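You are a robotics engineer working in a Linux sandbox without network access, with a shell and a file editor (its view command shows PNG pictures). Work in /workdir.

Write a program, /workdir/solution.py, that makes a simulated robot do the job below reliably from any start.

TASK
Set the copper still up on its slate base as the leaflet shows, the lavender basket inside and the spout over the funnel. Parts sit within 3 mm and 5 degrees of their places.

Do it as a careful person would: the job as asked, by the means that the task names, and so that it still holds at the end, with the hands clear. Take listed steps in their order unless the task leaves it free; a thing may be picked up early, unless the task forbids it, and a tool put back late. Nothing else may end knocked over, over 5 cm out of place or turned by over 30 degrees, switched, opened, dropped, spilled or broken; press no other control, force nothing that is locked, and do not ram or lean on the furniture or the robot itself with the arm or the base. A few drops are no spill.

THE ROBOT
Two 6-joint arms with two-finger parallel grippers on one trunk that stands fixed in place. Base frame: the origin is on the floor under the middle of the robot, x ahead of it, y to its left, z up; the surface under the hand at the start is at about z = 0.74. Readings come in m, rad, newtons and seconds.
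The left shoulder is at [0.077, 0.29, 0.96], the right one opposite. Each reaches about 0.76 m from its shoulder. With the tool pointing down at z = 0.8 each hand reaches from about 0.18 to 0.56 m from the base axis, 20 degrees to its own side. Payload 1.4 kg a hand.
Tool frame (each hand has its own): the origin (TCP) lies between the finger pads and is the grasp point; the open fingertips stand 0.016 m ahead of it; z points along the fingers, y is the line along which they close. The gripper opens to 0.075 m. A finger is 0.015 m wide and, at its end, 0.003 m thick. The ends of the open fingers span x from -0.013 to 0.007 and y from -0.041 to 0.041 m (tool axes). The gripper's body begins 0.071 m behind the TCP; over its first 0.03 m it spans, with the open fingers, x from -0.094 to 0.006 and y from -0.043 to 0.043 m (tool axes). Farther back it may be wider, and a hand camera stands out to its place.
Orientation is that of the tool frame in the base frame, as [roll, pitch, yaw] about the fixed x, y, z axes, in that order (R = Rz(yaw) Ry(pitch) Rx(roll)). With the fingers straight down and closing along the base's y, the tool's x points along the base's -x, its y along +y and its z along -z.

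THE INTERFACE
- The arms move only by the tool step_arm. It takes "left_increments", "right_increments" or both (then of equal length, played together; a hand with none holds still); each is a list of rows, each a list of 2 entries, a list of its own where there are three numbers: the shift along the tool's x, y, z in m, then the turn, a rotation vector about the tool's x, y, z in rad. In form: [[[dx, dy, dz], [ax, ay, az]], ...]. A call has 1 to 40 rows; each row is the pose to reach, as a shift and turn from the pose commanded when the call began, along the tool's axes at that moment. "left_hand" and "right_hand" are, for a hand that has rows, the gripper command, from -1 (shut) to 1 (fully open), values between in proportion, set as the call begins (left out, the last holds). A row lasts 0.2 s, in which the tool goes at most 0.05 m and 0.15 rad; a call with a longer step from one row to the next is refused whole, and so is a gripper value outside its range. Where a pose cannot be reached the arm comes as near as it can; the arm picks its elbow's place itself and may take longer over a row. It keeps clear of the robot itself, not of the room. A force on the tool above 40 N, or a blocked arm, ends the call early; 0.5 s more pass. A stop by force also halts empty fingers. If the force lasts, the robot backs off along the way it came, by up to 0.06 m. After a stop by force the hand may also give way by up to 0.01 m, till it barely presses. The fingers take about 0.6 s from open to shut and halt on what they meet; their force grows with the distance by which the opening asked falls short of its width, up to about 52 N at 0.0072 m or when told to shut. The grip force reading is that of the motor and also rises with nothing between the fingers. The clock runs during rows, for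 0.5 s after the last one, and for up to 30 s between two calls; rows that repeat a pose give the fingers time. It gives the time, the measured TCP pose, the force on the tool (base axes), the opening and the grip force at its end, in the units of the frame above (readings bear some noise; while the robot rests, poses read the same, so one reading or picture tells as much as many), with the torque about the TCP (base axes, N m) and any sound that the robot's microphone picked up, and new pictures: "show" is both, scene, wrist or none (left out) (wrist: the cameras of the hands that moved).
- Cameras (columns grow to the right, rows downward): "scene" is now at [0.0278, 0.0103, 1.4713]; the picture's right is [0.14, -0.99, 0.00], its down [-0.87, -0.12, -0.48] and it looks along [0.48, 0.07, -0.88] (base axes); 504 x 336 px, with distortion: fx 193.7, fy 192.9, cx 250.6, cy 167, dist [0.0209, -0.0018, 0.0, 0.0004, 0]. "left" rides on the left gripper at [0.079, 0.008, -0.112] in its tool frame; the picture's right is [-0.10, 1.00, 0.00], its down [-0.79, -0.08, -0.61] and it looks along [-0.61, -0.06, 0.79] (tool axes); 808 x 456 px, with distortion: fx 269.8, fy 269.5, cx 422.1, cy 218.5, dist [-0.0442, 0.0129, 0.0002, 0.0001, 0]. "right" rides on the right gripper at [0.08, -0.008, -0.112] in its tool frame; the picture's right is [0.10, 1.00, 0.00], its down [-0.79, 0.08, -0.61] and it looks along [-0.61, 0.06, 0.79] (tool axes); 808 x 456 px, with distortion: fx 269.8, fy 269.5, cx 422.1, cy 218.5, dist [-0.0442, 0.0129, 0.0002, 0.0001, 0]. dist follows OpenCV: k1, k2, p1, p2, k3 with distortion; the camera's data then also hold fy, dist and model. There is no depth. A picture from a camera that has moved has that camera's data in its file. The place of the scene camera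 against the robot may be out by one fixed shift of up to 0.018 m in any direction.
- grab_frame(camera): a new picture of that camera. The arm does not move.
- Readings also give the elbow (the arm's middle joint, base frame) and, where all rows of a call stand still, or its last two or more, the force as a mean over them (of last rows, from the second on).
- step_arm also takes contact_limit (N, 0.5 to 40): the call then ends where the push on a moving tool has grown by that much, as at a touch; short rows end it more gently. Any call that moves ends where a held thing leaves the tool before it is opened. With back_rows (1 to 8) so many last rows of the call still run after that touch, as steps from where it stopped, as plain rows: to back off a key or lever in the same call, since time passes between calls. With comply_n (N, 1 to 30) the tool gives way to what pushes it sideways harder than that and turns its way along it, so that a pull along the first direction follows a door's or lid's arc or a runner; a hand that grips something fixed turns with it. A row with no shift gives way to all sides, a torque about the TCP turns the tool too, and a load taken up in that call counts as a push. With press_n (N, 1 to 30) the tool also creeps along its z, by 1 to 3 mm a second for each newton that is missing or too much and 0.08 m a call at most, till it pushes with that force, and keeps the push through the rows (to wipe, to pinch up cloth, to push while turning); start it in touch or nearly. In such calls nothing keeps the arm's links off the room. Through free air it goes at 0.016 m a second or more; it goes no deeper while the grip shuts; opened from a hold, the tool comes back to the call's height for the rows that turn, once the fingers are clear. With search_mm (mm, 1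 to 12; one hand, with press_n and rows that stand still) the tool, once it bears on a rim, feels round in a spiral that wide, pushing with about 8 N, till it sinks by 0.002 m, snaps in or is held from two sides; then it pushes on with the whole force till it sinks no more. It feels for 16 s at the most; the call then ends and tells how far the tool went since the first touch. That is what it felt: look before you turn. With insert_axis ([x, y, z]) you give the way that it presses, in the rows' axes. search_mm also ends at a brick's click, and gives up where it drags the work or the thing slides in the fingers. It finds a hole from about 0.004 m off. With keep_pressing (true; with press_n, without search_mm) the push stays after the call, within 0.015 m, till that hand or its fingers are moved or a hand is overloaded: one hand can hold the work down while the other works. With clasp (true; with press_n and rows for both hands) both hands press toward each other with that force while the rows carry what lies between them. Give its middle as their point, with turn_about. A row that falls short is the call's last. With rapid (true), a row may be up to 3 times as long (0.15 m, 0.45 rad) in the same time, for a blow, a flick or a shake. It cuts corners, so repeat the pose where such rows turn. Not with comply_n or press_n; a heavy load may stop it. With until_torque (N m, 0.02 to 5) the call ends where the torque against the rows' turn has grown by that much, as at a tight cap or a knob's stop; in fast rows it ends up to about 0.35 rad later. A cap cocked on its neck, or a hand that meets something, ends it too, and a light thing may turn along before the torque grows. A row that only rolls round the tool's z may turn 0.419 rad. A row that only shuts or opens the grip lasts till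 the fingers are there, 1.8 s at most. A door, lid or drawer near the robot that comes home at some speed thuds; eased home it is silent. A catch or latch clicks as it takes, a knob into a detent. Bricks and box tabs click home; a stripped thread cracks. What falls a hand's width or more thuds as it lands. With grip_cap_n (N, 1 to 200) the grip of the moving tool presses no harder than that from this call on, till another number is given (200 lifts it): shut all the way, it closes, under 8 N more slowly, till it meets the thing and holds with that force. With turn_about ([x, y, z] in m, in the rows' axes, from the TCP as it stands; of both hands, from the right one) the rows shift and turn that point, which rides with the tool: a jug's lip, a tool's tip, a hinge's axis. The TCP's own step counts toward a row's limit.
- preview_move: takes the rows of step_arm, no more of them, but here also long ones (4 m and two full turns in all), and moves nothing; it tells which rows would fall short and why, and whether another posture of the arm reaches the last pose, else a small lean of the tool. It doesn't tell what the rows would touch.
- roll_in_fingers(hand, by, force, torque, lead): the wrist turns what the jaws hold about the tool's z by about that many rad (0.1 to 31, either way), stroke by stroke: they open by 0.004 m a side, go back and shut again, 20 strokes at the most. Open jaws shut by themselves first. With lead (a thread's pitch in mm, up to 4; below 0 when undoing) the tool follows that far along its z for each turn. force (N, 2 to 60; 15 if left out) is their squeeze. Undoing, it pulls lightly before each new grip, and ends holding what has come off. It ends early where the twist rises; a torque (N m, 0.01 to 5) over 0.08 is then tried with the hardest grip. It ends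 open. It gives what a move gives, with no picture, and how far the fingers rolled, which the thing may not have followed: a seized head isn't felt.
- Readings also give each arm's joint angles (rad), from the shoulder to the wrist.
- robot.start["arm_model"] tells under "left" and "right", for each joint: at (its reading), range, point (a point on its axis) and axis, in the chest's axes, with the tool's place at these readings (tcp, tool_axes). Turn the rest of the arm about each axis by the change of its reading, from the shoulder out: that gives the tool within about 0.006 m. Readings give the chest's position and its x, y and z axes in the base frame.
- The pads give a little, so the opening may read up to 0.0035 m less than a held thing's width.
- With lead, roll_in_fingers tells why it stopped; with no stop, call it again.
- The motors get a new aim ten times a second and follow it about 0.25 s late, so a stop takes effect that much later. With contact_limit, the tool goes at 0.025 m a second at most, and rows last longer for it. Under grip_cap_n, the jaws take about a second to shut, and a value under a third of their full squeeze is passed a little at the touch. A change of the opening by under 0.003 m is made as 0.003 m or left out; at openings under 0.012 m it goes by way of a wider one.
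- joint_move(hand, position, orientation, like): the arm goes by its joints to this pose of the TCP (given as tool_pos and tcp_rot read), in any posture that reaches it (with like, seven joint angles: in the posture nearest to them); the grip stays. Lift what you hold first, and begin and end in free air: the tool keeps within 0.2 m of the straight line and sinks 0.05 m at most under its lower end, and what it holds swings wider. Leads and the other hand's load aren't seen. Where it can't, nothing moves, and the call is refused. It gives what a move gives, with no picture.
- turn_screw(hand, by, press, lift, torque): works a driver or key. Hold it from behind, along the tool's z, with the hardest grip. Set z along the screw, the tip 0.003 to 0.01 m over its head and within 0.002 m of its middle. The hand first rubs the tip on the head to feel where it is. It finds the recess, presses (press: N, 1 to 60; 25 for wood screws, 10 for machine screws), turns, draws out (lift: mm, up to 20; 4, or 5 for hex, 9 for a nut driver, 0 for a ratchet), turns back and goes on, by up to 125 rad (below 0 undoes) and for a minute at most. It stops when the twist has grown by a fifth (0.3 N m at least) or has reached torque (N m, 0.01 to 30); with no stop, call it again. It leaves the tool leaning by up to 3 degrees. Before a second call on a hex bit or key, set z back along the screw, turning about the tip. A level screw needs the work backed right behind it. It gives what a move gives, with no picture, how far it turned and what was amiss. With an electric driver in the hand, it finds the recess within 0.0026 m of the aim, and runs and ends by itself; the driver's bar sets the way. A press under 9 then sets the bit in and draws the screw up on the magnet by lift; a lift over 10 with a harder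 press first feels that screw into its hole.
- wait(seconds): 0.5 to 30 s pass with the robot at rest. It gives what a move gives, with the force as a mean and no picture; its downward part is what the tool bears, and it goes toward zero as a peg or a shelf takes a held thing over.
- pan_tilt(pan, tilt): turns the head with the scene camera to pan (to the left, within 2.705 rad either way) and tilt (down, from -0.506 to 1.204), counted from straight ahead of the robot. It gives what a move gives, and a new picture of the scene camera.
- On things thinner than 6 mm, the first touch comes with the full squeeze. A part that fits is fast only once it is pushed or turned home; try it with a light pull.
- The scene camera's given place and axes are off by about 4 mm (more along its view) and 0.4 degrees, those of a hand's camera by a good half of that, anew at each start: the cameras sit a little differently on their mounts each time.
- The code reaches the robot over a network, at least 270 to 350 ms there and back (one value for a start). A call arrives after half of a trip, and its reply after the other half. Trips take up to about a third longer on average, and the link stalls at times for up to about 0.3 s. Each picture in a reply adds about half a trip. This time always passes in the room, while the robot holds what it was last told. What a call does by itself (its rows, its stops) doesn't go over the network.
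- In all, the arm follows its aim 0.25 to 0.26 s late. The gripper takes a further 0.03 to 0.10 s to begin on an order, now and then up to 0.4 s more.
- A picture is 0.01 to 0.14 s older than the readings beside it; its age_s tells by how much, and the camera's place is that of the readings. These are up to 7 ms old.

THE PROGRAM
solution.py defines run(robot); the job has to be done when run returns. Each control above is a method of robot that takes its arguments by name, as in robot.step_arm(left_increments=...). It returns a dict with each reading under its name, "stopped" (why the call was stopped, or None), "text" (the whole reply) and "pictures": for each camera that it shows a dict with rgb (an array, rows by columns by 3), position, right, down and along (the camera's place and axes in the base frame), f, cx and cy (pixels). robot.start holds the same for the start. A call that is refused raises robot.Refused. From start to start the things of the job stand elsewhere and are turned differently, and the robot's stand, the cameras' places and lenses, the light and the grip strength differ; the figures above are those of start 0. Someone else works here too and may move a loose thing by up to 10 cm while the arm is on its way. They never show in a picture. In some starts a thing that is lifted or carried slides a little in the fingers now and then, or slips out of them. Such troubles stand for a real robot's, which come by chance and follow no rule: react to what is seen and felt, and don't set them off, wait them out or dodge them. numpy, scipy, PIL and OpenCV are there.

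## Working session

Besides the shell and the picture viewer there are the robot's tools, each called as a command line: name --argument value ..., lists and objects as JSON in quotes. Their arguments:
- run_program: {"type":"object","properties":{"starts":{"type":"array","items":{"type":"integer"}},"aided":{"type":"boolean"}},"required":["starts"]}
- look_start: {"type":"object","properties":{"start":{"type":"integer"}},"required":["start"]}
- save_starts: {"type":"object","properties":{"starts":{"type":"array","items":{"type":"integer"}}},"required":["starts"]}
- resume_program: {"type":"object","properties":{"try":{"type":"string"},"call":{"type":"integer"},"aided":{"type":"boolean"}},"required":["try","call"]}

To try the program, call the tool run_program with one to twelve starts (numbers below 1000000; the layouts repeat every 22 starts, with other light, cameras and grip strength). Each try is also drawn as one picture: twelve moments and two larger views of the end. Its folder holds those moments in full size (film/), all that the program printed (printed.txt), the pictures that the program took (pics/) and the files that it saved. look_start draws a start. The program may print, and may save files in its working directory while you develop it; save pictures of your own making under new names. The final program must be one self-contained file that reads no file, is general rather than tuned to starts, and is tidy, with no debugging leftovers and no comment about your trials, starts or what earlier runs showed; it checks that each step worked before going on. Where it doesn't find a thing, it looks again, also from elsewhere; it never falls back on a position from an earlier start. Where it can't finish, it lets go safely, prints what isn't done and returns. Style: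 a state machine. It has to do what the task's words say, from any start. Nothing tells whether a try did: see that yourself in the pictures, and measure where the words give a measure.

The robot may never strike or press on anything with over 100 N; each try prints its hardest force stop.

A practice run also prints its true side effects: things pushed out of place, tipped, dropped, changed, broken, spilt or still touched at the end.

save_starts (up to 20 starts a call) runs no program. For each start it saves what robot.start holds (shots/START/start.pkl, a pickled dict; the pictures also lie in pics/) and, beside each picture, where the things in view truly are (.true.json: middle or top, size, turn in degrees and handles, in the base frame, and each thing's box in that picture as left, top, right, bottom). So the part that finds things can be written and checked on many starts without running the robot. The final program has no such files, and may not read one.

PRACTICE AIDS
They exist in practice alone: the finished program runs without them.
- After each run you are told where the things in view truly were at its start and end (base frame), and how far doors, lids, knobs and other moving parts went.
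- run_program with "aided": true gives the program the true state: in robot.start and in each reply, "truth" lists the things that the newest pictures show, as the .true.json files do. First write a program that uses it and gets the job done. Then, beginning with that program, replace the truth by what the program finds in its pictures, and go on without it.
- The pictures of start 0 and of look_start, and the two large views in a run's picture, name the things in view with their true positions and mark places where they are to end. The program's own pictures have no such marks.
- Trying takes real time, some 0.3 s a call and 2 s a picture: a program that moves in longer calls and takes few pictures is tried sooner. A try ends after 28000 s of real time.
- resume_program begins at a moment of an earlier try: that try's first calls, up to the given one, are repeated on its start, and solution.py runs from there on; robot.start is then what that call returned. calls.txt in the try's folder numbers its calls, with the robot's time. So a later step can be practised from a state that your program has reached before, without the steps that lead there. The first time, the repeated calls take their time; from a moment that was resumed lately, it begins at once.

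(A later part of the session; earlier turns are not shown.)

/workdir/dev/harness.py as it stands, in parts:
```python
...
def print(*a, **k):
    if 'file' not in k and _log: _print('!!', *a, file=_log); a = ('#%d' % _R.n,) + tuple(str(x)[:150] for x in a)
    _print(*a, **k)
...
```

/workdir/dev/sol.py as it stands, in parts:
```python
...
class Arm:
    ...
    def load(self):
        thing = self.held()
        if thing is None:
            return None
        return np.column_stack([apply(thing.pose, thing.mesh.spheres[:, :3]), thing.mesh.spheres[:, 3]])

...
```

```bash
cd /workdir && grep -H "^TRUE" runs/023_*/log.txt | sed 's/runs.023_start//; s/.log.txt:TRUE//'; cat src/30_shapes.py; cat tmp/land.py tmp/acc.py
```

```text
45 burn(1,1,0|0,0) wide(0,-0,0|0,0) boil(1,1,-0|0,0) bask(2,0,-0|0,0) dome(1,1,0|0,0) flas(1,0,0|0,0) funn(1,0,0|0,0) tall(-0,1,0|0,0) pot(-1,-1,0|2,0) pipe(1,-1,-0|0,0) ther(-0,-1,0|0,0)
46 burn(0,1,0|0,0) wide(1,1,0|0,0) boil(1,2,-0|0,0) bask(1,2,-0|0,0) dome(0,-0,0|0,0) flas(1,1,0|0,0) funn(-0,0,0|0,0) tall(1,0,0|1,0) pot(-0,-1,0|0,0) pipe(0,-1,-0|0,0) ther(0,-1,0|0,0)
47 burn(1,1,0|0,0) wide(2,1,0|-1,0) boil(2,0,-0|0,0) bask(3,1,-0|0,0) dome(2,0,0|0,0) flas(0,0,0|0,0) funn(0,0,0|0,0) tall(0,0,0|0,0) pot(0,-1,0|-1,0) pipe(2,0,-0|0,0) ther(2,1,0|0,0)
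48 burn(-0,-2,0|0,0) wide(1,-2,0|1,0) boil(-0,-3,-0|0,0) bask(-0,-4,-0|0,0) dome(1,-2,0|0,0) flas(1,-0,0|0,0) funn(1,-1,0|0,0) tall(-0,1,0|1,0) pot(-0,1,0|-1,0) pipe(0,-2,-0|2,0) ther(1,-2,0|0,0)
50 burn(1,0,0|0,0) wide(2,-1,0|0,0) boil(3,-1,-0|0,0) bask(2,-1,-0|0,0) dome(2,-1,0|0,0) flas(1,0,0|0,0) funn(1,0,0|0,0) tall(2,-1,0|0,0) pot(0,0,0|-1,0) pipe(2,0,-0|0,0) ther(2,0,0|0,0)
52 burn(-1,0,0|0,0) wide(2,-1,0|-1,0) boil(2,0,-0|0,0) bask(1,-2,-0|0,0) dome(2,-1,0|0,0) flas(1,-1,0|0,0) funn(0,0,0|0,0) tall(2,1,0|0,0) pot(1,3,0|-1,0) pipe(2,-1,-0|2,0) ther(1,-1,0|0,0)
55 burn(2,0,0|0,0) wide(3,0,0|0,0) boil(3,0,-0|0,0) bask(3,1,-0|0,0) dome(2,1,0|0,0) flas(-1,0,0|0,0) funn(0,0,0|0,0) tall(1,0,0|0,0) pot(0,1,0|-2,0) pipe(1,1,-0|0,0) ther(2,2,0|0,0)
62 burn(0,-1,0|0,0) wide(-1,-1,0|2,0) boil(-1,-1,-0|0,0) bask(-1,-2,-0|0,0) dome(-1,-2,0|0,0) flas(-1,0,0|0,0) funn(0,0,0|0,0) tall(-1,1,0|1,0) pot(-1,-1,0|5,0) pipe(-1,-1,-0|0,0) ther(1,-1,0|0,0)
64 burn(1,-0,0|0,0) wide(1,-0,0|0,0) boil(1,-0,-0|0,0) bask(2,-0,-0|0,0) dome(2,1,0|0,0) flas(1,-1,0|0,0) funn(1,-1,0|0,0) tall(2,1,0|0,0) pot(1,0,0|0,0) pipe(1,1,-0|-1,0) ther(2,1,0|0,0)
# ---------------------------------------------------------------- shapes (mm)

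FINGER_SECTIONS = (
    (-60, (6.1, 1.1), (8.8, 21.7), (-88.3, 25.7), -79.8), (-50, (5.6, 1.4), (9, 20.1), (-72.8, 23.7), -61.1),
    (-40, (5.4, 1.6), (8.7, 16.5), (-56.3, 18.8), -44.5), (-30, (5.4, 1.3), (8.7, 12.3), (-43.7, 14.9), -36.5),
    (-20, (5.6, 0.8), (8.5, 8.3), (-34.7, 10.5), -30.2), (-10, (5.8, 0.3), (8, 5.6), (-26.1, 6.9), -24.2),
    (0, (6.1, 0.1), (7.9, 4.1), (-17.3, 5.1), -17.7), (8, (6.1, -0.1), (7.7, 2.8), (-9.6, 3.7), -10.9),
    (14.8, (5.8, -0.1), (6.8, 2.1), (-3.4, 2.5), -4.5))
FINGERS = {side: Mesh(loft([[(x, side * y, z) for x, y in (a, b, c, (d, 0))][::side]
                            for z, a, b, c, d in FINGER_SECTIONS], "iron")) for side in (1, -1)}
PALM = Mesh(box((-94, -44, -100), (10, 44, -60), "iron"))


def fingers_at(gap):
    return [(mesh, shift(y=side * gap / 2)) for side, mesh in FINGERS.items()]


def stand(radius, height):
    inner = radius - 4.1
    legs = [box((inner + 0.8, -8, 12), (radius - 0.7, 8, height - 12.5), "iron", pose(rot_z(k * 90 * DEG)))
            for k in range(4)]
    return Mesh(lathe((inner, 0, "iron"), (radius, 0), (radius, 12.5), (inner, 12.5), (inner, 0)),
                lathe((inner, height - 13, "iron"), (radius, height - 13), (radius, height), (inner + 1.1, height),
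                      (inner, height - 1.5), (inner, height - 13)), *legs)


def ring(x, inner, outer):
    return lathe((inner, 18, "brass"), (outer, 18), (outer - 1.3, 26), (inner + 1.1, 26), (inner, 18), at=shift(x * MM))


def slab(length, width):
    corners = np.array([(-1, -1), (1, -1), (1, 1), (-1, 1)])
    return loft([[(*xy, z) for xy in corners * (length / 2 - bevel, width / 2 - bevel)]
                 for bevel, z in ((2, 0), (0, 2), (0, 16.6), (1.4, 18))], "slate")


def drilled(x):
    return lathe((0, 19, "hole"), (7, 19), (7, 20.1), (0, 20.1), sides=16, at=shift(x * MM))


WIDE_RING, MIDDLE_RING, SMALL_RING = -92.5, 47.5, 119.6
PEG = ((0, -13, "brass"), (3, -13), (5, -9), (5, 0), (10.4, 0), (10.4, 5))
HOLES = (2.5, 62.5, 132.5)
MESHES = {
    "base": Mesh(slab(315.4, 130.1),
                 ring(WIDE_RING, 26.9, 44.4), ring(MIDDLE_RING, 25.6, 34.4), ring(SMALL_RING, 23.8, 28.6)),
    "burner": Mesh(lathe((0, 0, "brass"), (24, 0), (24.9, 1.3), (24.9, 21.5), (20.5, 27.4), (7, 30.1), (7, 38),
                         (3.1, 38, "white"), (3.1, 44), (0, 44))),
    "wide stand": stand(50.2, 60),
    "boiler": Mesh(lathe((0, 0, "copper"), (44, 0), (44, 8), (50.9, 8), (53.7, 15.6), (55, 29.4), (52.3, 43),
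                         (44.5, 54.5), (34.6, 60), (34.6, 62), (28.8, 62), (28.8, 77), (25.6, 77, "inside"),
                         (25.6, 20), (0, 20))),
    "basket": Mesh(lathe((0, 0, "steel"), (22.5, 0), (23.7, 2), (23.7, 33.7), (28, 33.7), (28, 35.8),
                         (23.4, 35.8, "lavender"), (3.9, 40, "brass"), (3.9, 44.7), (6.9, 44.7), (6.9, 56.5),
                         (5, 59), (0, 59))),
    "dome": Mesh(lathe((0, 40, "inside"), (31, 30), (31, 0, "copper"), (34, 0), (34, 16.7), (39.5, 23), (41.9, 32.6),
                       (39.2, 42.6), (27.9, 53), (11.5, 63.3), (11.5, 83), (8.6, 83, "inside"), (6.7, 77), (6.7, 60),
                       (0, 60))),
    "flask": Mesh(lathe((0, 0, "glass"), (22, 0), (22, 8.6, "navy"), (22, 25.4, "glass"), (22, 30.7), (11.5, 43.2),
                        (11.5, 55), (7.9, 55, "inside"), (7.9, 35), (0, 35))),
    "funnel": Mesh(lathe((3.7, 0, "white"), (5, 0), (6, 13), (20.1, 25.2), (20.1, 30.8, "navy"), (20.3, 34),
                         (18.3, 34, "white"), (18.3, 25.2), (3.7, 14.9, "inside"), (3.7, 0))),
    "tall stand": stand(40.2, 90),
    "pot": Mesh(lathe((0, 0, "copper"), (34, 0), (34, 8), (41, 8), (41, 65.8), (37.8, 65.8, "inside"),
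                      (37.8, 15), (0, 15)),
                lathe((0, 50, "brass"), (11.5, 50), (11.5, 90), (8.6, 90, "inside"), (6.7, 84), (6.7, 70), (0, 70)),
                bent_tube((40, 23.5), (72.3, 18.5), (72.3, 6), 5, 3, "brass", 12)),
    "pipe": Mesh(lathe(*PEG, (9.5, 5), (9.5, 40), (6.3, 40, "inside"), (4.7, 36), (4.7, 20), (0, 20), sides=32),
                 bent_tube((7, 25), (140, 5.9), (140, -23), 13, 6, "copper"),
                 lathe(*PEG, (0, 5), sides=32, at=shift(140 * MM, 0, -25 * MM))),
    "thermometer": Mesh(lathe((0, 0, "steel"), (1.5, 0), (3.4, 4), (3.4, 14, "cork"), (9.2, 14), (9.2, 26),
                              (5.9, 26, "white"), (5.9, 59), (3.8, 62), (0, 62), sides=24)),
    "block": Mesh(box((-162.5, -24, 0), (162.5, 24, 20), "oak"), box((-157.5, -20, 20), (-117.5, 20, 45), "oak"),
                  *map(drilled, HOLES)),
}
MASS = {"burner": 0.07, "wide stand": 0.19, "boiler": 0.33, "basket": 0.07, "dome": 0.12, "flask": 0.045, "funnel": 0.02,
        "tall stand": 0.19, "pot": 0.26, "pipe": 0.1, "thermometer": 0.02}
from tools import *
import re
rows=[]
for r in sorted(sum([glob.glob(f'runs/{p}*/') for p in sys.argv[1:]],[])):
    calls={c['n']:c for c in pickle.load(open(r+'calls.pkl','rb'))}
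    chk=sorted(glob.glob(r+'state*_check.pkl'))
    for f in sorted(glob.glob(r+'state*_release.pkl')):
        s=pickle.load(open(f,'rb')); m=Move(*s['move']); name=s['job']['agenda'][0][0]
        if m.onto!='seat': continue
        g=[c for c in chk if int(c.split('state')[1][:4])>s['n']]
        if not g: continue
        s2=pickle.load(open(g[0],'rb')); w=World(); w.restore(s['world']); h=m.hand; M=w.things[name].pose
        w.arms[h].payload=((6,MASS[name],apply(M,MESHES[name].mass_centre)),)
        T=w.arms[h].frames(calls[s['n']]['q'],s['play'][h])[-1]; T1=w.arms[h].frames(calls[s['n']+1]['q'],s['play'][h])[-1]
        B=w.things['base'].pose; c=MESHES[name].centre*(name=='pipe',0,1); P=s2['world'][2]
        ideal=apply(SEATS[name].pose,c); pred=apply(inverse(B)@T@M,c)-ideal; pred1=apply(inverse(B)@T1@M,c)-ideal; est=apply(inverse(P['base'][0])@P[name][0],c)-ideal
        ty=(B[:3,:3].T@T[:3,1])[:2]; ty=unit(ty); tx=np.array([-ty[1],ty[0]]); tx*=np.sign(tx@(B[:3,:3].T@T[:3,0])[:2])
        d=(est-pred)[:2]
        rows.append((name,*pred*1e3,*(pred1-pred)*1e3,*est[:2]*1e3,d@tx*1e3,d@ty*1e3))
for k in list(SEATS)+['']:
    A=np.array([r[1:] for r in rows if k in r[0]]); print('%-11s'%k,len(A),'pred',A[:,:3].mean(0).round(1),A[:,:3].std(0).round(1),'relax',A[:,3:6].mean(0).round(1),A[:,3:6].std(0).round(1),'est',A[:,6:8].mean(0).round(1),A[:,6:8].std(0).round(1),'d tool xy',A[:,8:].mean(0).round(1),A[:,8:].std(0).round(1))
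from tools import *
import re
runs=sorted(sum([glob.glob(f'runs/{p}*/') for p in sys.argv[1:]],[]))
np.set_printoptions(precision=1,suppress=True,linewidth=220)
D={k:[] for k in SEATS}; E={k:[] for k in SEATS}
for r in runs:
    if not os.path.exists(r+'end.pkl'): continue
    P=pickle.load(open(r+'end.pkl','rb'))['world'][2]; B=P['base'][0]
    T={}
    for f in sorted(glob.glob(r+'obs*.pkl')): T.update(pickle.load(open(f,'rb'))['truth'])
    if 'base' not in T: continue
    yaw=heading(B[:3,0])/DEG; Bt=up(*T['base']['centre'][:2],yaw)
    s='%s byaw %.1f/%d dB %s:'%(r[5:-1],yaw,T['base']['yaw'],(B[:2,3]-Bt[:2,3])*1e3)
    for k in SEATS:
        if k not in T or P[k][0] is None: continue
        c=MESHES[k].centre; M=inverse(B)@P[k][0]; ideal=apply(SEATS[k].pose,c)
        e=(apply(M,c)-ideal)[:2]*1e3; t=(apply(inverse(Bt),np.array(T[k]['centre']))-ideal)[:2]*1e3
        if np.abs(t).max()<8: D[k].append(t-e); E[k].append(t); s+=' %s %.1f,%.1f>%.1f,%.1f'%(k[:3],*e,*t)
    print(s)
for k in SEATS: print(k,'true-est',np.mean(D[k],0),np.std(D[k],0),'true',np.mean(E[k],0),np.std(E[k],0))
```

```bash
cd /workdir && ./py tmp/acc.py 023 | cut -c1-330; ./py tmp/land.py 023
```

```text
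023_start45 byaw 117.5/117 dB [ 0.4 -0.5]: bur 0.2,0.5>0.8,1.4 wid -0.3,0.7>0.4,0.5 boi 0.3,1.8>0.8,1.4 bas -0.2,1.2>1.7,1.0 dom -0.6,2.6>0.8,1.4 fla 0.2,0.1>0.7,-0.5 fun 0.7,-0.5>0.7,-0.5 tal -0.5,0.2>-0.1,0.2 pot -0.6,-0.7>-0.7,-0.6 pip -0.0,-0.2>0.6,-1.0 the -0.8,0.7>-0.1,-0.3
023_start46 byaw 176.5/176 dB [ 0.1 -0.1]: bur -0.5,0.8>0.2,1.4 wid 1.4,1.0>1.2,1.5 boi 1.2,2.3>1.2,2.5 bas 0.7,0.7>1.2,2.5 dom 0.4,1.0>0.3,0.4 fla 1.0,-0.6>0.6,0.3 fun 0.3,-0.2>-0.3,-0.8 tal 0.4,-0.2>0.6,-0.1 pot 0.1,-0.5>-0.5,-1.1 pip 0.5,0.2>0.5,-0.3 the -0.5,0.3>0.4,-0.6
023_start47 byaw -90.5/-90 dB [-0.9  0.8]: bur -0.5,-0.1>0.5,0.3 wid 1.0,0.3>1.5,0.3 boi 0.4,-1.3>1.5,-0.7 bas 1.1,0.0>2.5,0.3 dom 0.0,-1.1>1.5,-0.7 fla 0.4,0.4>0.4,1.0 fun -0.3,0.7>0.4,1.0 tal 0.5,0.6>0.5,0.4 pot 0.3,-0.4>0.4,-0.5 pip 0.3,-0.5>1.5,-0.2 the 0.6,-0.2>1.5,0.3
023_start48 byaw -8.6/-9 dB [ 0.5 -0.1]: bur -0.4,-0.6>-0.4,-1.0 wid 0.1,-0.7>0.7,-1.8 boi -0.7,-2.0>-0.3,-2.0 bas -0.7,-2.0>-0.1,-2.9 dom -0.1,-1.3>0.7,-1.8 fla 0.7,-0.9>0.9,-0.9 fun 0.8,-1.5>1.1,-1.9 tal -0.9,1.7>-0.1,1.1 pot 0.0,0.8>-0.0,0.7 pip -0.2,0.2>0.1,0.6 the -0.6,-1.7>0.7,-1.8
023_start50 byaw -90.0/-90 dB [ 1.2 -0.7]: bur -0.7,-1.0>0.5,0.0 wid 0.3,-1.3>1.5,-1.0 boi 1.3,-1.7>2.5,-1.0 bas 0.2,-1.4>1.5,-1.0 dom 0.1,-0.9>1.5,-1.0 fla 0.8,0.8>1.4,-0.1 fun 2.1,-0.2>1.4,-0.1 tal 0.5,-1.2>1.5,-1.0 pot 0.8,-0.4>0.3,-0.0 pip 0.0,-0.6>1.5,0.0 the -0.3,-2.3>1.5,0.0
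023_start52 byaw -90.0/-90 dB [ 0.4 -0.5]: bur -0.4,-0.1>-0.5,-0.0 wid 1.1,-0.9>1.5,-1.0 boi 0.7,-0.9>1.5,-0.0 bas -0.0,-2.0>0.5,-2.0 dom 0.9,-1.6>1.5,-1.0 fla 0.4,-1.0>1.4,-0.9 fun -0.1,-0.1>0.4,0.1 tal 0.6,1.4>1.5,1.0 pot 0.5,2.5>1.3,3.0 pip 0.8,0.8>1.5,1.0 the -0.1,-1.4>0.5,-1.0
023_start55 byaw -90.0/-90 dB [-0.7  0.5]: bur 0.4,0.2>1.5,0.1 wid 1.2,1.6>2.5,0.1 boi 1.9,-0.7>2.5,0.1 bas 1.4,0.7>2.5,1.1 dom 1.4,0.2>1.5,1.1 fla -0.7,-0.0>-0.6,-0.1 fun 0.5,-0.0>0.4,-0.1 tal 0.8,0.1>1.5,-0.0 pot 0.1,0.4>0.3,-0.0 pip 1.0,0.5>1.5,1.0 the 0.9,1.1>1.5,2.1
023_start62 byaw 37.9/38 dB [ 0.7 -0.1]: bur 0.1,0.3>0.1,-1.5 wid -0.4,0.2>-0.7,-0.9 boi -0.8,0.1>-0.7,-0.9 bas -1.4,-0.1>-1.3,-1.6 dom -1.6,-0.8>-0.6,-2.3 fla -0.5,0.7>-1.4,0.4 fun -0.2,-0.1>0.0,0.6 tal -0.6,1.6>-1.3,0.7 pot -0.6,0.9>-0.6,0.8 pip -0.9,0.1>-0.9,-0.8 the -1.0,0.9>0.7,-0.7
023_start64 byaw -91.8/-92 dB [0.1 0.1]: bur 0.4,-0.1>1.5,0.1 wid 1.0,0.4>1.5,0.1 boi 0.7,-0.8>1.5,0.1 bas 1.2,0.3>2.5,0.1 dom 1.4,0.4>2.4,1.1 fla 0.1,-1.4>0.5,-1.2 fun 0.5,-1.3>0.5,-1.2 tal 0.9,0.5>1.5,0.6 pot 1.0,-0.1>1.4,0.1 pip 1.5,0.1>1.5,0.3 the 1.9,1.2>2.4,1.1
burner true-est [0.6 0.1] [0.5 0.8] true [0.5 0.1] [0.7 0.9]
wide stand true-est [ 0.5 -0.4] [0.5 0.7] true [ 1.1 -0.2] [0.9 0.9]
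boiler true-est [0.6 0.3] [0.4 0.6] true [ 1.2 -0.1] [1.  1.3]
basket true-est [0.9 0. ] [0.5 0.9] true [ 1.2 -0.3] [1.2 1.6]
dome true-est [ 0.9 -0.1] [0.5 0.8] true [ 1.1 -0.3] [0.8 1.3]
flask true-est [ 0.2 -0. ] [0.5 0.5] true [ 0.4 -0.2] [0.9 0.7]
funnel true-est [0. 0.] [0.4 0.3] true [ 0.5 -0.3] [0.5 0.8]
tall stand true-est [ 0.4 -0.2] [0.5 0.3] true [0.6 0.3] [0.9 0.6]
pot true-est [ 0.1 -0. ] [0.4 0.3] true [0.2 0.3] [0.7 1.1]
pipe true-est [0.5 0. ] [0.5 0.6] true [0.9 0.1] [0.8 0.7]
thermometer true-est [1. 0.] [0.4 1.1] true [ 1.  -0.1] [0.7 1.1]Traceback (most recent call last):
  File "/workdir/tmp/land.py", line 5, in <module>
    calls={c['n']:c for c in pickle.load(open(r+'calls.pkl','rb'))}
                                         ~~~~^^^^^^^^^^^^^^^^^^^^
FileNotFoundError: [Errno 2] No such file or directory: 'runs/023_start44/calls.pkl'
```

View /workdir/runs/023_start52/film.png

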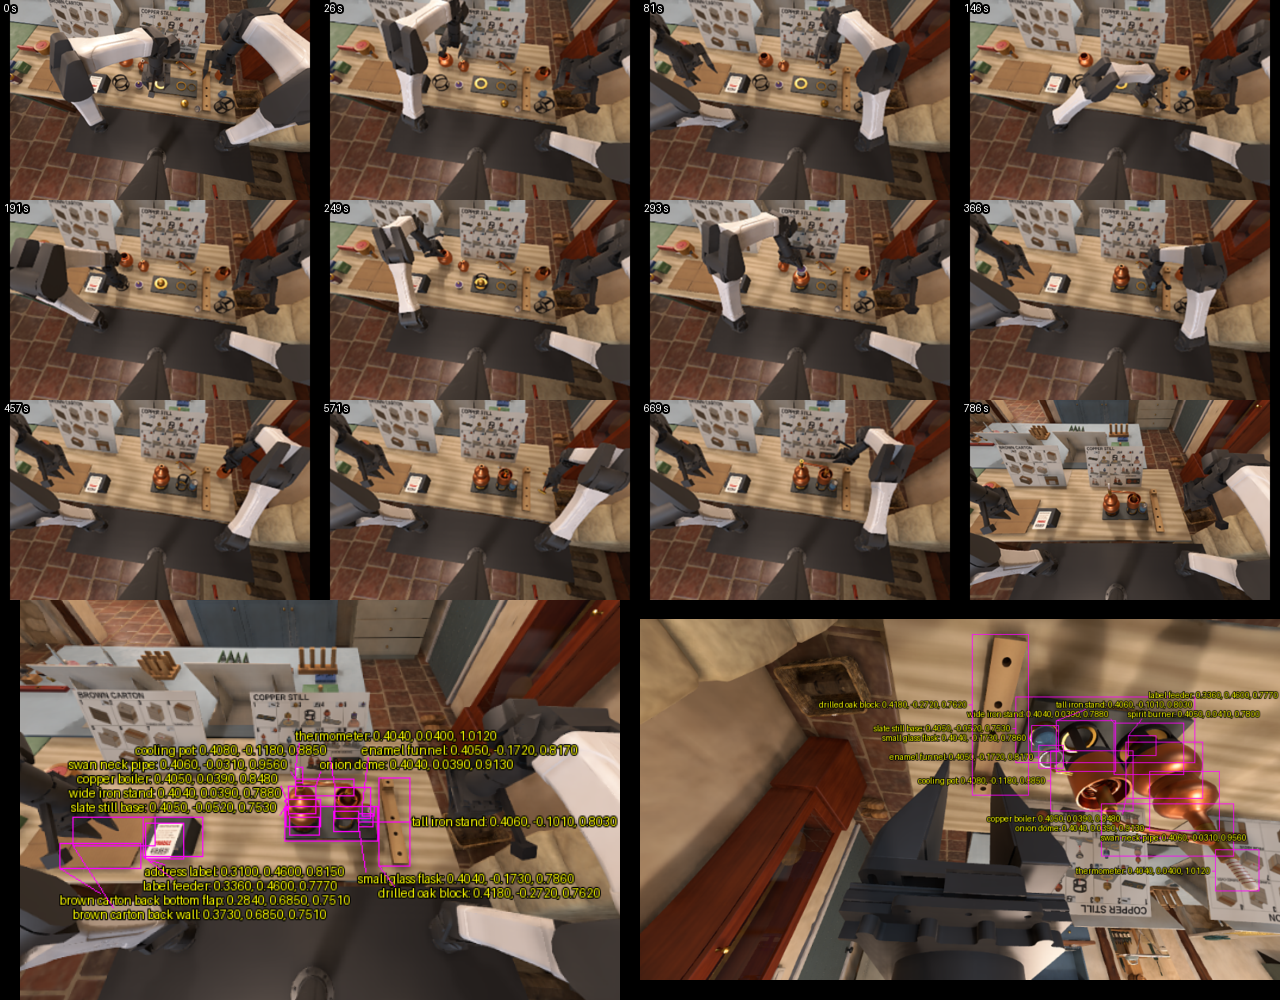

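```bash
cd /workdir && ls start0 start0/pics runs/023_start52/film; cat start0/pics/000_scene*.json | head -c 1500; ls shots/0 shots/0/pics; python - <<'EOF'
import json,glob
for f in glob.glob('/workdir/shots/0/pics/*scene*.true.json'):
    d=json.load(open(f)); print(type(d), str(d)[:1500])
EOF
```

```text
runs/023_start52/film:
00_0s.png
01_26s.png
02_81s.png
03_146s.png
04_191s.png
05_249s.png
06_293s.png
07_366s.png
08_457s.png
09_571s.png
10_669s.png
11_786s.png

start0:
pics

start0/pics:
000_left.json
000_left.png
000_right.json
000_right.png
000_scene.json
000_scene.png
{"position": [0.0278, 0.0103, 1.4713], "right": [0.1389, -0.9903, 0.0], "down": [-0.8679, -0.1218, -0.4816], "along": [0.4769, 0.0669, -0.8764], "f": 193.7, "cx": 250.6, "cy": 167.0, "fy": 192.9, "dist": [0.0209, -0.0018, 0.0, 0.0004, 0], "model": "radial", "age_s": 0.031}shots/0:
pics
start.pkl

shots/0/pics:
000_left.json
000_left.png
000_left.true.json
000_right.json
000_right.png
000_right.true.json
000_scene.json
000_scene.png
000_scene.true.json
<class 'dict'> {'time_s': 0.0, 'things': [{'name': 'slate still base', 'centre': [0.45, 0.047, 0.753], 'size': [0.315, 0.13, 0.026], 'yaw': 171.0, 'tilt': 0, 'foot_top_z': [0.74, 0.766], 'box': [230, 129, 278, 198]}, {'name': 'spirit burner', 'centre': [0.36, 0.202, 0.762], 'size': [0.05, 0.05, 0.044], 'yaw': 77.0, 'tilt': 0, 'foot_top_z': [0.74, 0.784], 'box': [209, 168, 222, 181]}, {'name': 'wide iron stand', 'centre': [0.415, 0.466, 0.77], 'size': [0.102, 0.102, 0.06], 'yaw': 68.0, 'tilt': 0, 'foot_top_z': [0.74, 0.8], 'box': [143, 140, 173, 167]}, {'name': 'copper boiler', 'centre': [0.576, 0.381, 0.778], 'size': [0.112, 0.112, 0.077], 'yaw': -153.0, 'tilt': 0, 'foot_top_z': [0.74, 0.817], 'box': [176, 115, 200, 139]}, {'name': 'lavender basket',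 'centre': [0.36, 0.326, 0.769], 'size': [0.056, 0.056, 0.059], 'yaw': -141.0, 'tilt': 0, 'foot_top_z': [0.74, 0.799], 'box': [179, 161, 194, 177]}, {'name': 'onion dome', 'centre': [0.488, 0.221, 0.781], 'size': [0.087, 0.087, 0.083], 'yaw': -79.0, 'tilt': 0, 'foot_top_z': [0.74, 0.823], 'box': [212, 140, 227, 156]}, {'name': 'small glass flask', 'centre': [0.4, -0.231, 0.768], 'size': [0.044, 0.044, 0.056], 'yaw': 108.0, 'tilt': 0, 'foot_top_z': [0.74, 0.796], 'box': [315, 170, 328, 184]}, {'name': 'enamel funnel', 'centre': [0.31, -0.106, 0.763], 'size': [0.042, 0.042, 0.034], 'yaw': -88.0, 'tilt': 0, 'foot_top_z': [0.746, 0.78], 'box': [285, 187, 297, 198]}, {'name': 'tall iron stand', 'centre': [0.315, -0.215, 0.785], 'size': [0.081, 0.081,
```

```bash
cd /workdir && mkdir -p tmp/dead && mv runs/023_start44 runs/023_start53 runs/023_start60 tmp/dead/ && ./py tmp/land.py 023; ./lg 023_start48 20 36 | cut -c1-200
```

```text
burner      9 pred [0.2 0.1 0.5] [0.4 0.6 0.4] relax [ 0.2 -0.1  0.3] [0.4 0.5 0.3] est [0.1 0.1] [0.6 0.5] d tool xy [0.1 0.2] [0.6 0.3]
wide stand  9 pred [0.1 0.1 0.3] [0.5 0.5 0.3] relax [ 0.4 -0.4 -0.1] [0.2 0.5 0.5] est [ 0.6 -0.1] [0.5 0.4] d tool xy [-0.5 -0.3] [0.6 0.4]
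boiler      9 pred [0.3 0.  0.9] [0.6 0.5 0.4] relax [-0.  -0.3 -0.5] [0.5 0.5 0.2] est [ 0.5 -0.2] [0.8 0.8] d tool xy [ 0.2 -0.2] [0.5 0.5]
basket      9 pred [ 0.3 -0.1  0.9] [0.8 0.9 0.3] relax [ 0.  -0.1 -0. ] [0.4 0.5 0.2] est [ 0.3 -0.2] [0.7 0.9] d tool xy [ 0.3 -0.1] [0.7 0.4]
dome        10 pred [ 0.4 -0.   1.2] [0.5 0.8 0.3] relax [ 0.3 -0.3 -0.1] [0.4 0.5 0.3] est [ 0.5 -0.2] [0.6 1. ] d tool xy [ 0.1 -0.3] [0.4 0.4]
flask       9 pred [ 0.4 -0.3  1.5] [0.4 0.5 0.6] relax [0.1 0.2 0.1] [0.6 0.6 0.6] est [ 0.3 -0. ] [0.5 0.5] d tool xy [-0.2  0.3] [0.3 0.8]
funnel      9 pred [ 0.2 -0.1  1. ] [0.8 0.4 0.2] relax [ 0.1 -0.2  0.3] [0.3 0.4 0.1] est [ 0.3 -0.1] [0.6 0.6] d tool xy [-0.1 -0.2] [0.4 0.5]
tall stand  9 pred [ 0.  -0.1  0.5] [0.4 0.6 0.4] relax [ 0.   0.2 -0.3] [0.7 1.  0.5] est [0.2 0.2] [0.3 0.7] d tool xy [ 0.2 -0.1] [0.3 0.6]
pot         9 pred [0.1 0.7 1. ] [0.7 1.  0.4] relax [ 0.2 -0.3 -0.2] [0.6 0.6 0.5] est [0.1 0.2] [0.4 0.7] d tool xy [0.3 0.1] [0.9 0.7]
pipe        9 pred [ 0.5 -0.1  1.6] [0.8 0.9 1.7] relax [ 0.3 -0.2  0.1] [0.7 0.5 0.2] est [ 0.2 -0.2] [0.7 0.6] d tool xy [-0.4  0.1] [0.4 0.7]
thermometer 11 pred [ 0.2 -0.3  1.4] [0.6 1.1 0.8] relax [-0.1 -0.   0.2] [0.5 0.4 0.2] est [-0.1 -0. ] [0.8 1.2] d tool xy [-0.2 -0.1] [1.  0.5]
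            102 pred [ 0.2 -0.   1. ] [0.6 0.8 0.8] relax [ 0.1 -0.1 -0. ] [0.5 0.6 0.4] est [ 0.3 -0.1] [0.7 0.8] d tool xy [-0.  -0.1] [0.7 0.6]

 #20 r rows 9 [-9 2 -5 -3 -4 -2] F [5 0 3] gap 75.1
TAKE_STOCK the still #20 t=102 
PLAN funnel #20 t=102 
APPROACH funnel #20 t=102 left table cost 12.2 lean 27/30
 #21 l rows 22 [ -1 15 -19 11 6 9] F [-1 2 1] gap 58.1 miss [travel] 2.5
 OBS #21 base 0.13/154 d0.4|flask 0.54/41 d0.4|funne 0.95/77 d1.3|tall 0.47/240 d0.3|pot 0.56/101 d0.4|pipe 0.21/97 d0.4|block 0.46/234 d0.4 [] 2.0s
 #22 l rows 6 [ 3 5 -4 0 -3 1] F [-1 1 0] gap 58.1 miss [-1.5 -1.9 -0.4] 0.2deg
 OBS #22 base 0.07/146 d0.2|funne 0.92/77 d0.3|tall 0.58/171 d0.1|pot 0.32/88 d0.1|pipe 0.21/92 d0.1|block 0.45/204 d0.1 [] 1.4s
GRASP funnel #22 t=142 
 #23 l rows 5 [-1 4 -1 -9 -4 -2] F [-1 1 1] gap 58.1 miss [-0.3 0.6 -0.2] 0.3deg
 #24 l rows 1 [ 2 4 -2 3 1 1] F [ 1 -1 0] gap 38.5
LIFT funnel #24 t=148 
 #25 l rows 5 [ 1 -7 -7 5 -1 0] F [ 2 -2 -3] gap 38.5 miss [-0.1 0.1 -0.7] 0.1deg
CARRY funnel #25 t=150 
 #26 l rows 32 [ 3 -11 23 -15 7 -2] F [-2 0 0] gap 38.5 miss [travel] 2.5
 OBS #26 funne 0.97/61 d1.8 [] 0.7s
LOWER funnel #26 t=158 
 #27 l rows 4 [ 1 0 16 -11 0 -3] F [ 0 -1 0] gap 38.5 miss [0.5 0.1 2.1] 0.2deg
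 #28 l rows 2 [ 0 1 9 -9 -4 -2] F [-3 -1 1] gap 38.5 miss [-1.4 -0.3 -0.3] 0.3deg
 #29 l rows 2 [ 2 3 6 -6 -3 1] F [ 1 -1 0] gap 38.5 miss [ 0.8 -0.9 1.1] 0.2deg
RELEASE funnel #29 t=164 
 #30 l rows 1 [-1 -2 9 -9 -2 -2] F [-2 0 1] gap 38.5
 #31 l rows 1 [ 0 0 4 -4 -2 0] F [-2 -1 0] gap 58.5
 #32 l rows 11 [ 3 -10 -1 4 6 5] F [ 0 -1 -1] gap 58.5 miss [ 0.3 0.3 -2.3] 0.3deg
 OBS #32 funne 0.97/80 d1.2 [] 1.4s
CHECK funnel #32 t=170 
PLAN burner #32 t=170 
APPROACH burner #32 t=170 left seat cost 1.2 lean 0/0
!! burner: the left arm finds no free way
RECOVER burner #32 t=170 
 #33 l rows 1 [ 1 0 2 -3 0 0] F [0 0 1] gap 58.5
 #34 l rows 1 [ 2 -1 4 -6 0 -1] F [-1 -1 -1] gap 67.7
PLAN burner #34 t=177 
APPROACH burner #34 t=177 left seat cost 1.2 lean 0/0
 #35 l rows 7 [ 2 -3 -7 5 -1 3] F [ 1 1 -1] gap 67.7 miss [travel] 2.4
 OBS #35 burne 0.99/77 d0.4 [] 0.5s
 #36 l rows 7 [-1 7 -2 2 -2 -1] F [1 0 0] gap 67.7 miss [-0.1 -0.2 -0.1] 0.2deg
 OBS #36 burne 0.99/106 d0.1 [] 0.5s
GRASP burner #36 t=186 
```

```bash
cd /workdir && ./lg 023_start48 108 126 | cut -c1-200;  ./lg 023_start48 174 225 | grep -v "rows\|miss" | cut -c1-200
```

```text
 #108 r rows 2 [ 0 6 -6 12 0 -4] F [-2 0 0] gap 62.2 miss [ 0.1 0.1 -0.3] 0.2deg
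 #109 r rows 1 [ 1 5 -1 5 3 -4] F [-1 0 0] gap 42.9
LIFT flask #109 t=391 
 #110 r rows 5 [ -1 -6 -11 6 -4 -4] F [ 0 0 -2] gap 42.9 miss [-1.7 -0. -1. ] 0.3deg
CARRY flask #110 t=394 
 #111 r rows 18 [ 6 3 0 -8 2 3] F [-6 -3 1] gap 42.9 miss [travel] 3.3
 OBS #111 flask 0.84/95 d0.6 [] 0.4s
LOWER flask #111 t=399 
 #112 r rows 3 [ 3 -12 6 -10 -3 2] F [4 1 0] gap 42.9 miss [-2. -0.9 -7. ] 0.7deg
 #113 r rows 2 [ 2 -20 9 -18 -3 1] F [ 0 0 -2] gap 42.9 miss [-1.9 -1.2 -3.6] 0.7deg
 #114 r rows 2 [ 2 -13 0 -7 -2 2] F [ 8 4 -1] gap 42.9 miss [0.3 0.7 1.8] 0.4deg
 #115 r rows 2 [ 2 -5 -8 -1 -1 4] F [ 0 -1 -1] gap 42.9 miss [ 0. -0.2 0.5] 0.2deg
 #116 r rows 4 [ 3 12 -9 0 1 5] F [-1 -1 2] gap 42.9 miss [2. 1. 7.] 0.8deg
 #117 r rows 3 [ 3 13 3 -19 2 7] F [-1 0 3] gap 42.9 miss [ 1.9 1.1 10. ] 0.6deg
!! flask: it stays 6 mm above its seat
RECOVER flask #117 t=410 
 #118 r rows 1 [ 3 2 0 -2 0 0] F [1 1 0] gap 42.9
 #119 r rows 4 [ -1 -13 0 -6 -3 -1] F [ 2 1 -2] gap 42.9 miss [-0.6 -0.1 -1.7] 0.3deg
CARRY flask #119 t=413 
 #120 r rows 3 [ 1 -8 -8 -1 -1 3] F [ 4 2 -1] gap 42.9 miss [travel] 1.9
 OBS #120 flask 0.89/97 d0.1 [] 0.4s
LOWER flask #120 t=415 
 #121 r rows 2 [ 1 9 -12 -3 3 4] F [-3 -2 0] gap 42.9 miss [-0.1 0.6 3.4] 0.3deg
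 #122 r rows 2 [ 1 -1 10 -19 1 0] F [-2 -1 0] gap 42.9 miss [1.2 0.5 1.1] 0.2deg
 #123 r rows 2 [ 1 -12 16 -19 0 -3] F [ 2 1 -1] gap 42.9 miss [ 0.7 0. -0.8] 0.2deg
 #124 r rows 4 [ 1 6 6 -18 -3 -3] F [-2 0 0] gap 42.9 miss [-0. -0.5 2.6] 0.2deg
 #125 r rows 2 [ 2 11 8 -22 -2 -1] F [9 4 0] gap 42.9 miss [ 0.9 -0.7 5.7] 0.3deg
RELEASE flask #125 t=424 
 #126 r rows 1 [ 1 1 -2 0 -1 -1] F [2 1 0] gap 42.9


 OBS #175 funne 0.79/42 d1.2|pot 0.93/205 d0.8 [] 0.8s
CHECK pot #175 t=565 
 SITS [0.1 1. 0.2] tilt 0.4 yaw 0.5
 OBS #176 pot 0.77/158 d0.5 [] 1.7s
PLAN pipe #176 t=570 
APPROACH pipe #176 t=570 right seat cost 4.3 lean 1/90
 OBS #177 pipe 0.88/180 d0.1 [] 1.5s
 OBS #178 pipe 0.05/219 d0.0 ['pipe'] 0.7s
!! pipe: things are not as they were
RECOVER pipe #178 t=586 
PLAN pipe #180 t=590 
 OBS #181 ['pipe'] 0.6s
 OBS #182 ['pipe'] 2.2s
APPROACH pipe #182 t=600 right table cost 12.9 lean 1/18
 OBS #183 wide 0.54/111 d0.1|boile 0.47/30 d0.1|pipe 0.66/177 d1.0|block 0.54/152 d0.2 [] 0.9s
 OBS #185 wide 0.54/37 d0.1|flask 0.35/31 d0.1|funne 0.45/31 d0.1|tall 0.32/187 d0.1|pot 0.27/26 d0.1|pipe 0.39/211 d0.3|block 0.59/150 d0.1 [] 3.5s
GRASP pipe #185 t=639 
LIFT pipe #189 t=650 
CARRY pipe #190 t=652 
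 OBS #191 pipe 0.24/162 d0.0 ['pipe'] 0.7s
!! pipe: things are not as they were
RECOVER pipe #191 t=655 
CARRY pipe #193 t=658 
 OBS #194 pipe 0.20/163 d0.0 ['pipe'] 0.8s
!! pipe: things are not as they were
RECOVER pipe #194 t=660 
CARRY pipe #196 t=664 
 OBS #197 pipe 0.19/164 d0.0 ['pipe'] 0.6s
!! pipe: things are not as they were
RECOVER pipe #197 t=666 
CARRY pipe #199 t=670 
 OBS #200 pipe 0.49/165 d0.9 [] 0.6s
LOWER pipe #200 t=671 
RELEASE pipe #203 t=677 
 OBS #206 pipe 0.62/178 d2.5 [] 0.7s
CHECK pipe #206 t=683 
PLAN pipe #206 t=683 
APPROACH pipe #206 t=683 left air cost 15.4 lean 28/73
 FAR #207 4.6
 OBS #208 pipe 0.41/147 d0.0 ['pipe'] 1.0s
!! pipe: things are not as they were
RECOVER pipe #208 t=706 
PLAN pipe #210 t=710 
 OBS #211 ['pipe'] 0.4s
 FAR #212 3.6
 OBS #213 ['pipe'] 0.6s
APPROACH pipe #213 t=725 right seat cost 4.1 lean 1/90
 OBS #214 pipe 0.88/177 d0.2 [] 0.7s
 OBS #215 pot 0.59/22 d0.1|pipe 0.89/221 d0.1 [] 0.7s
GRASP pipe #215 t=752 
LIFT pipe #219 t=759 
CARRY pipe #220 t=761 
 OBS #221 pipe 0.92/157 d1.0 [] 1.1s
LOWER pipe #221 t=769 
```

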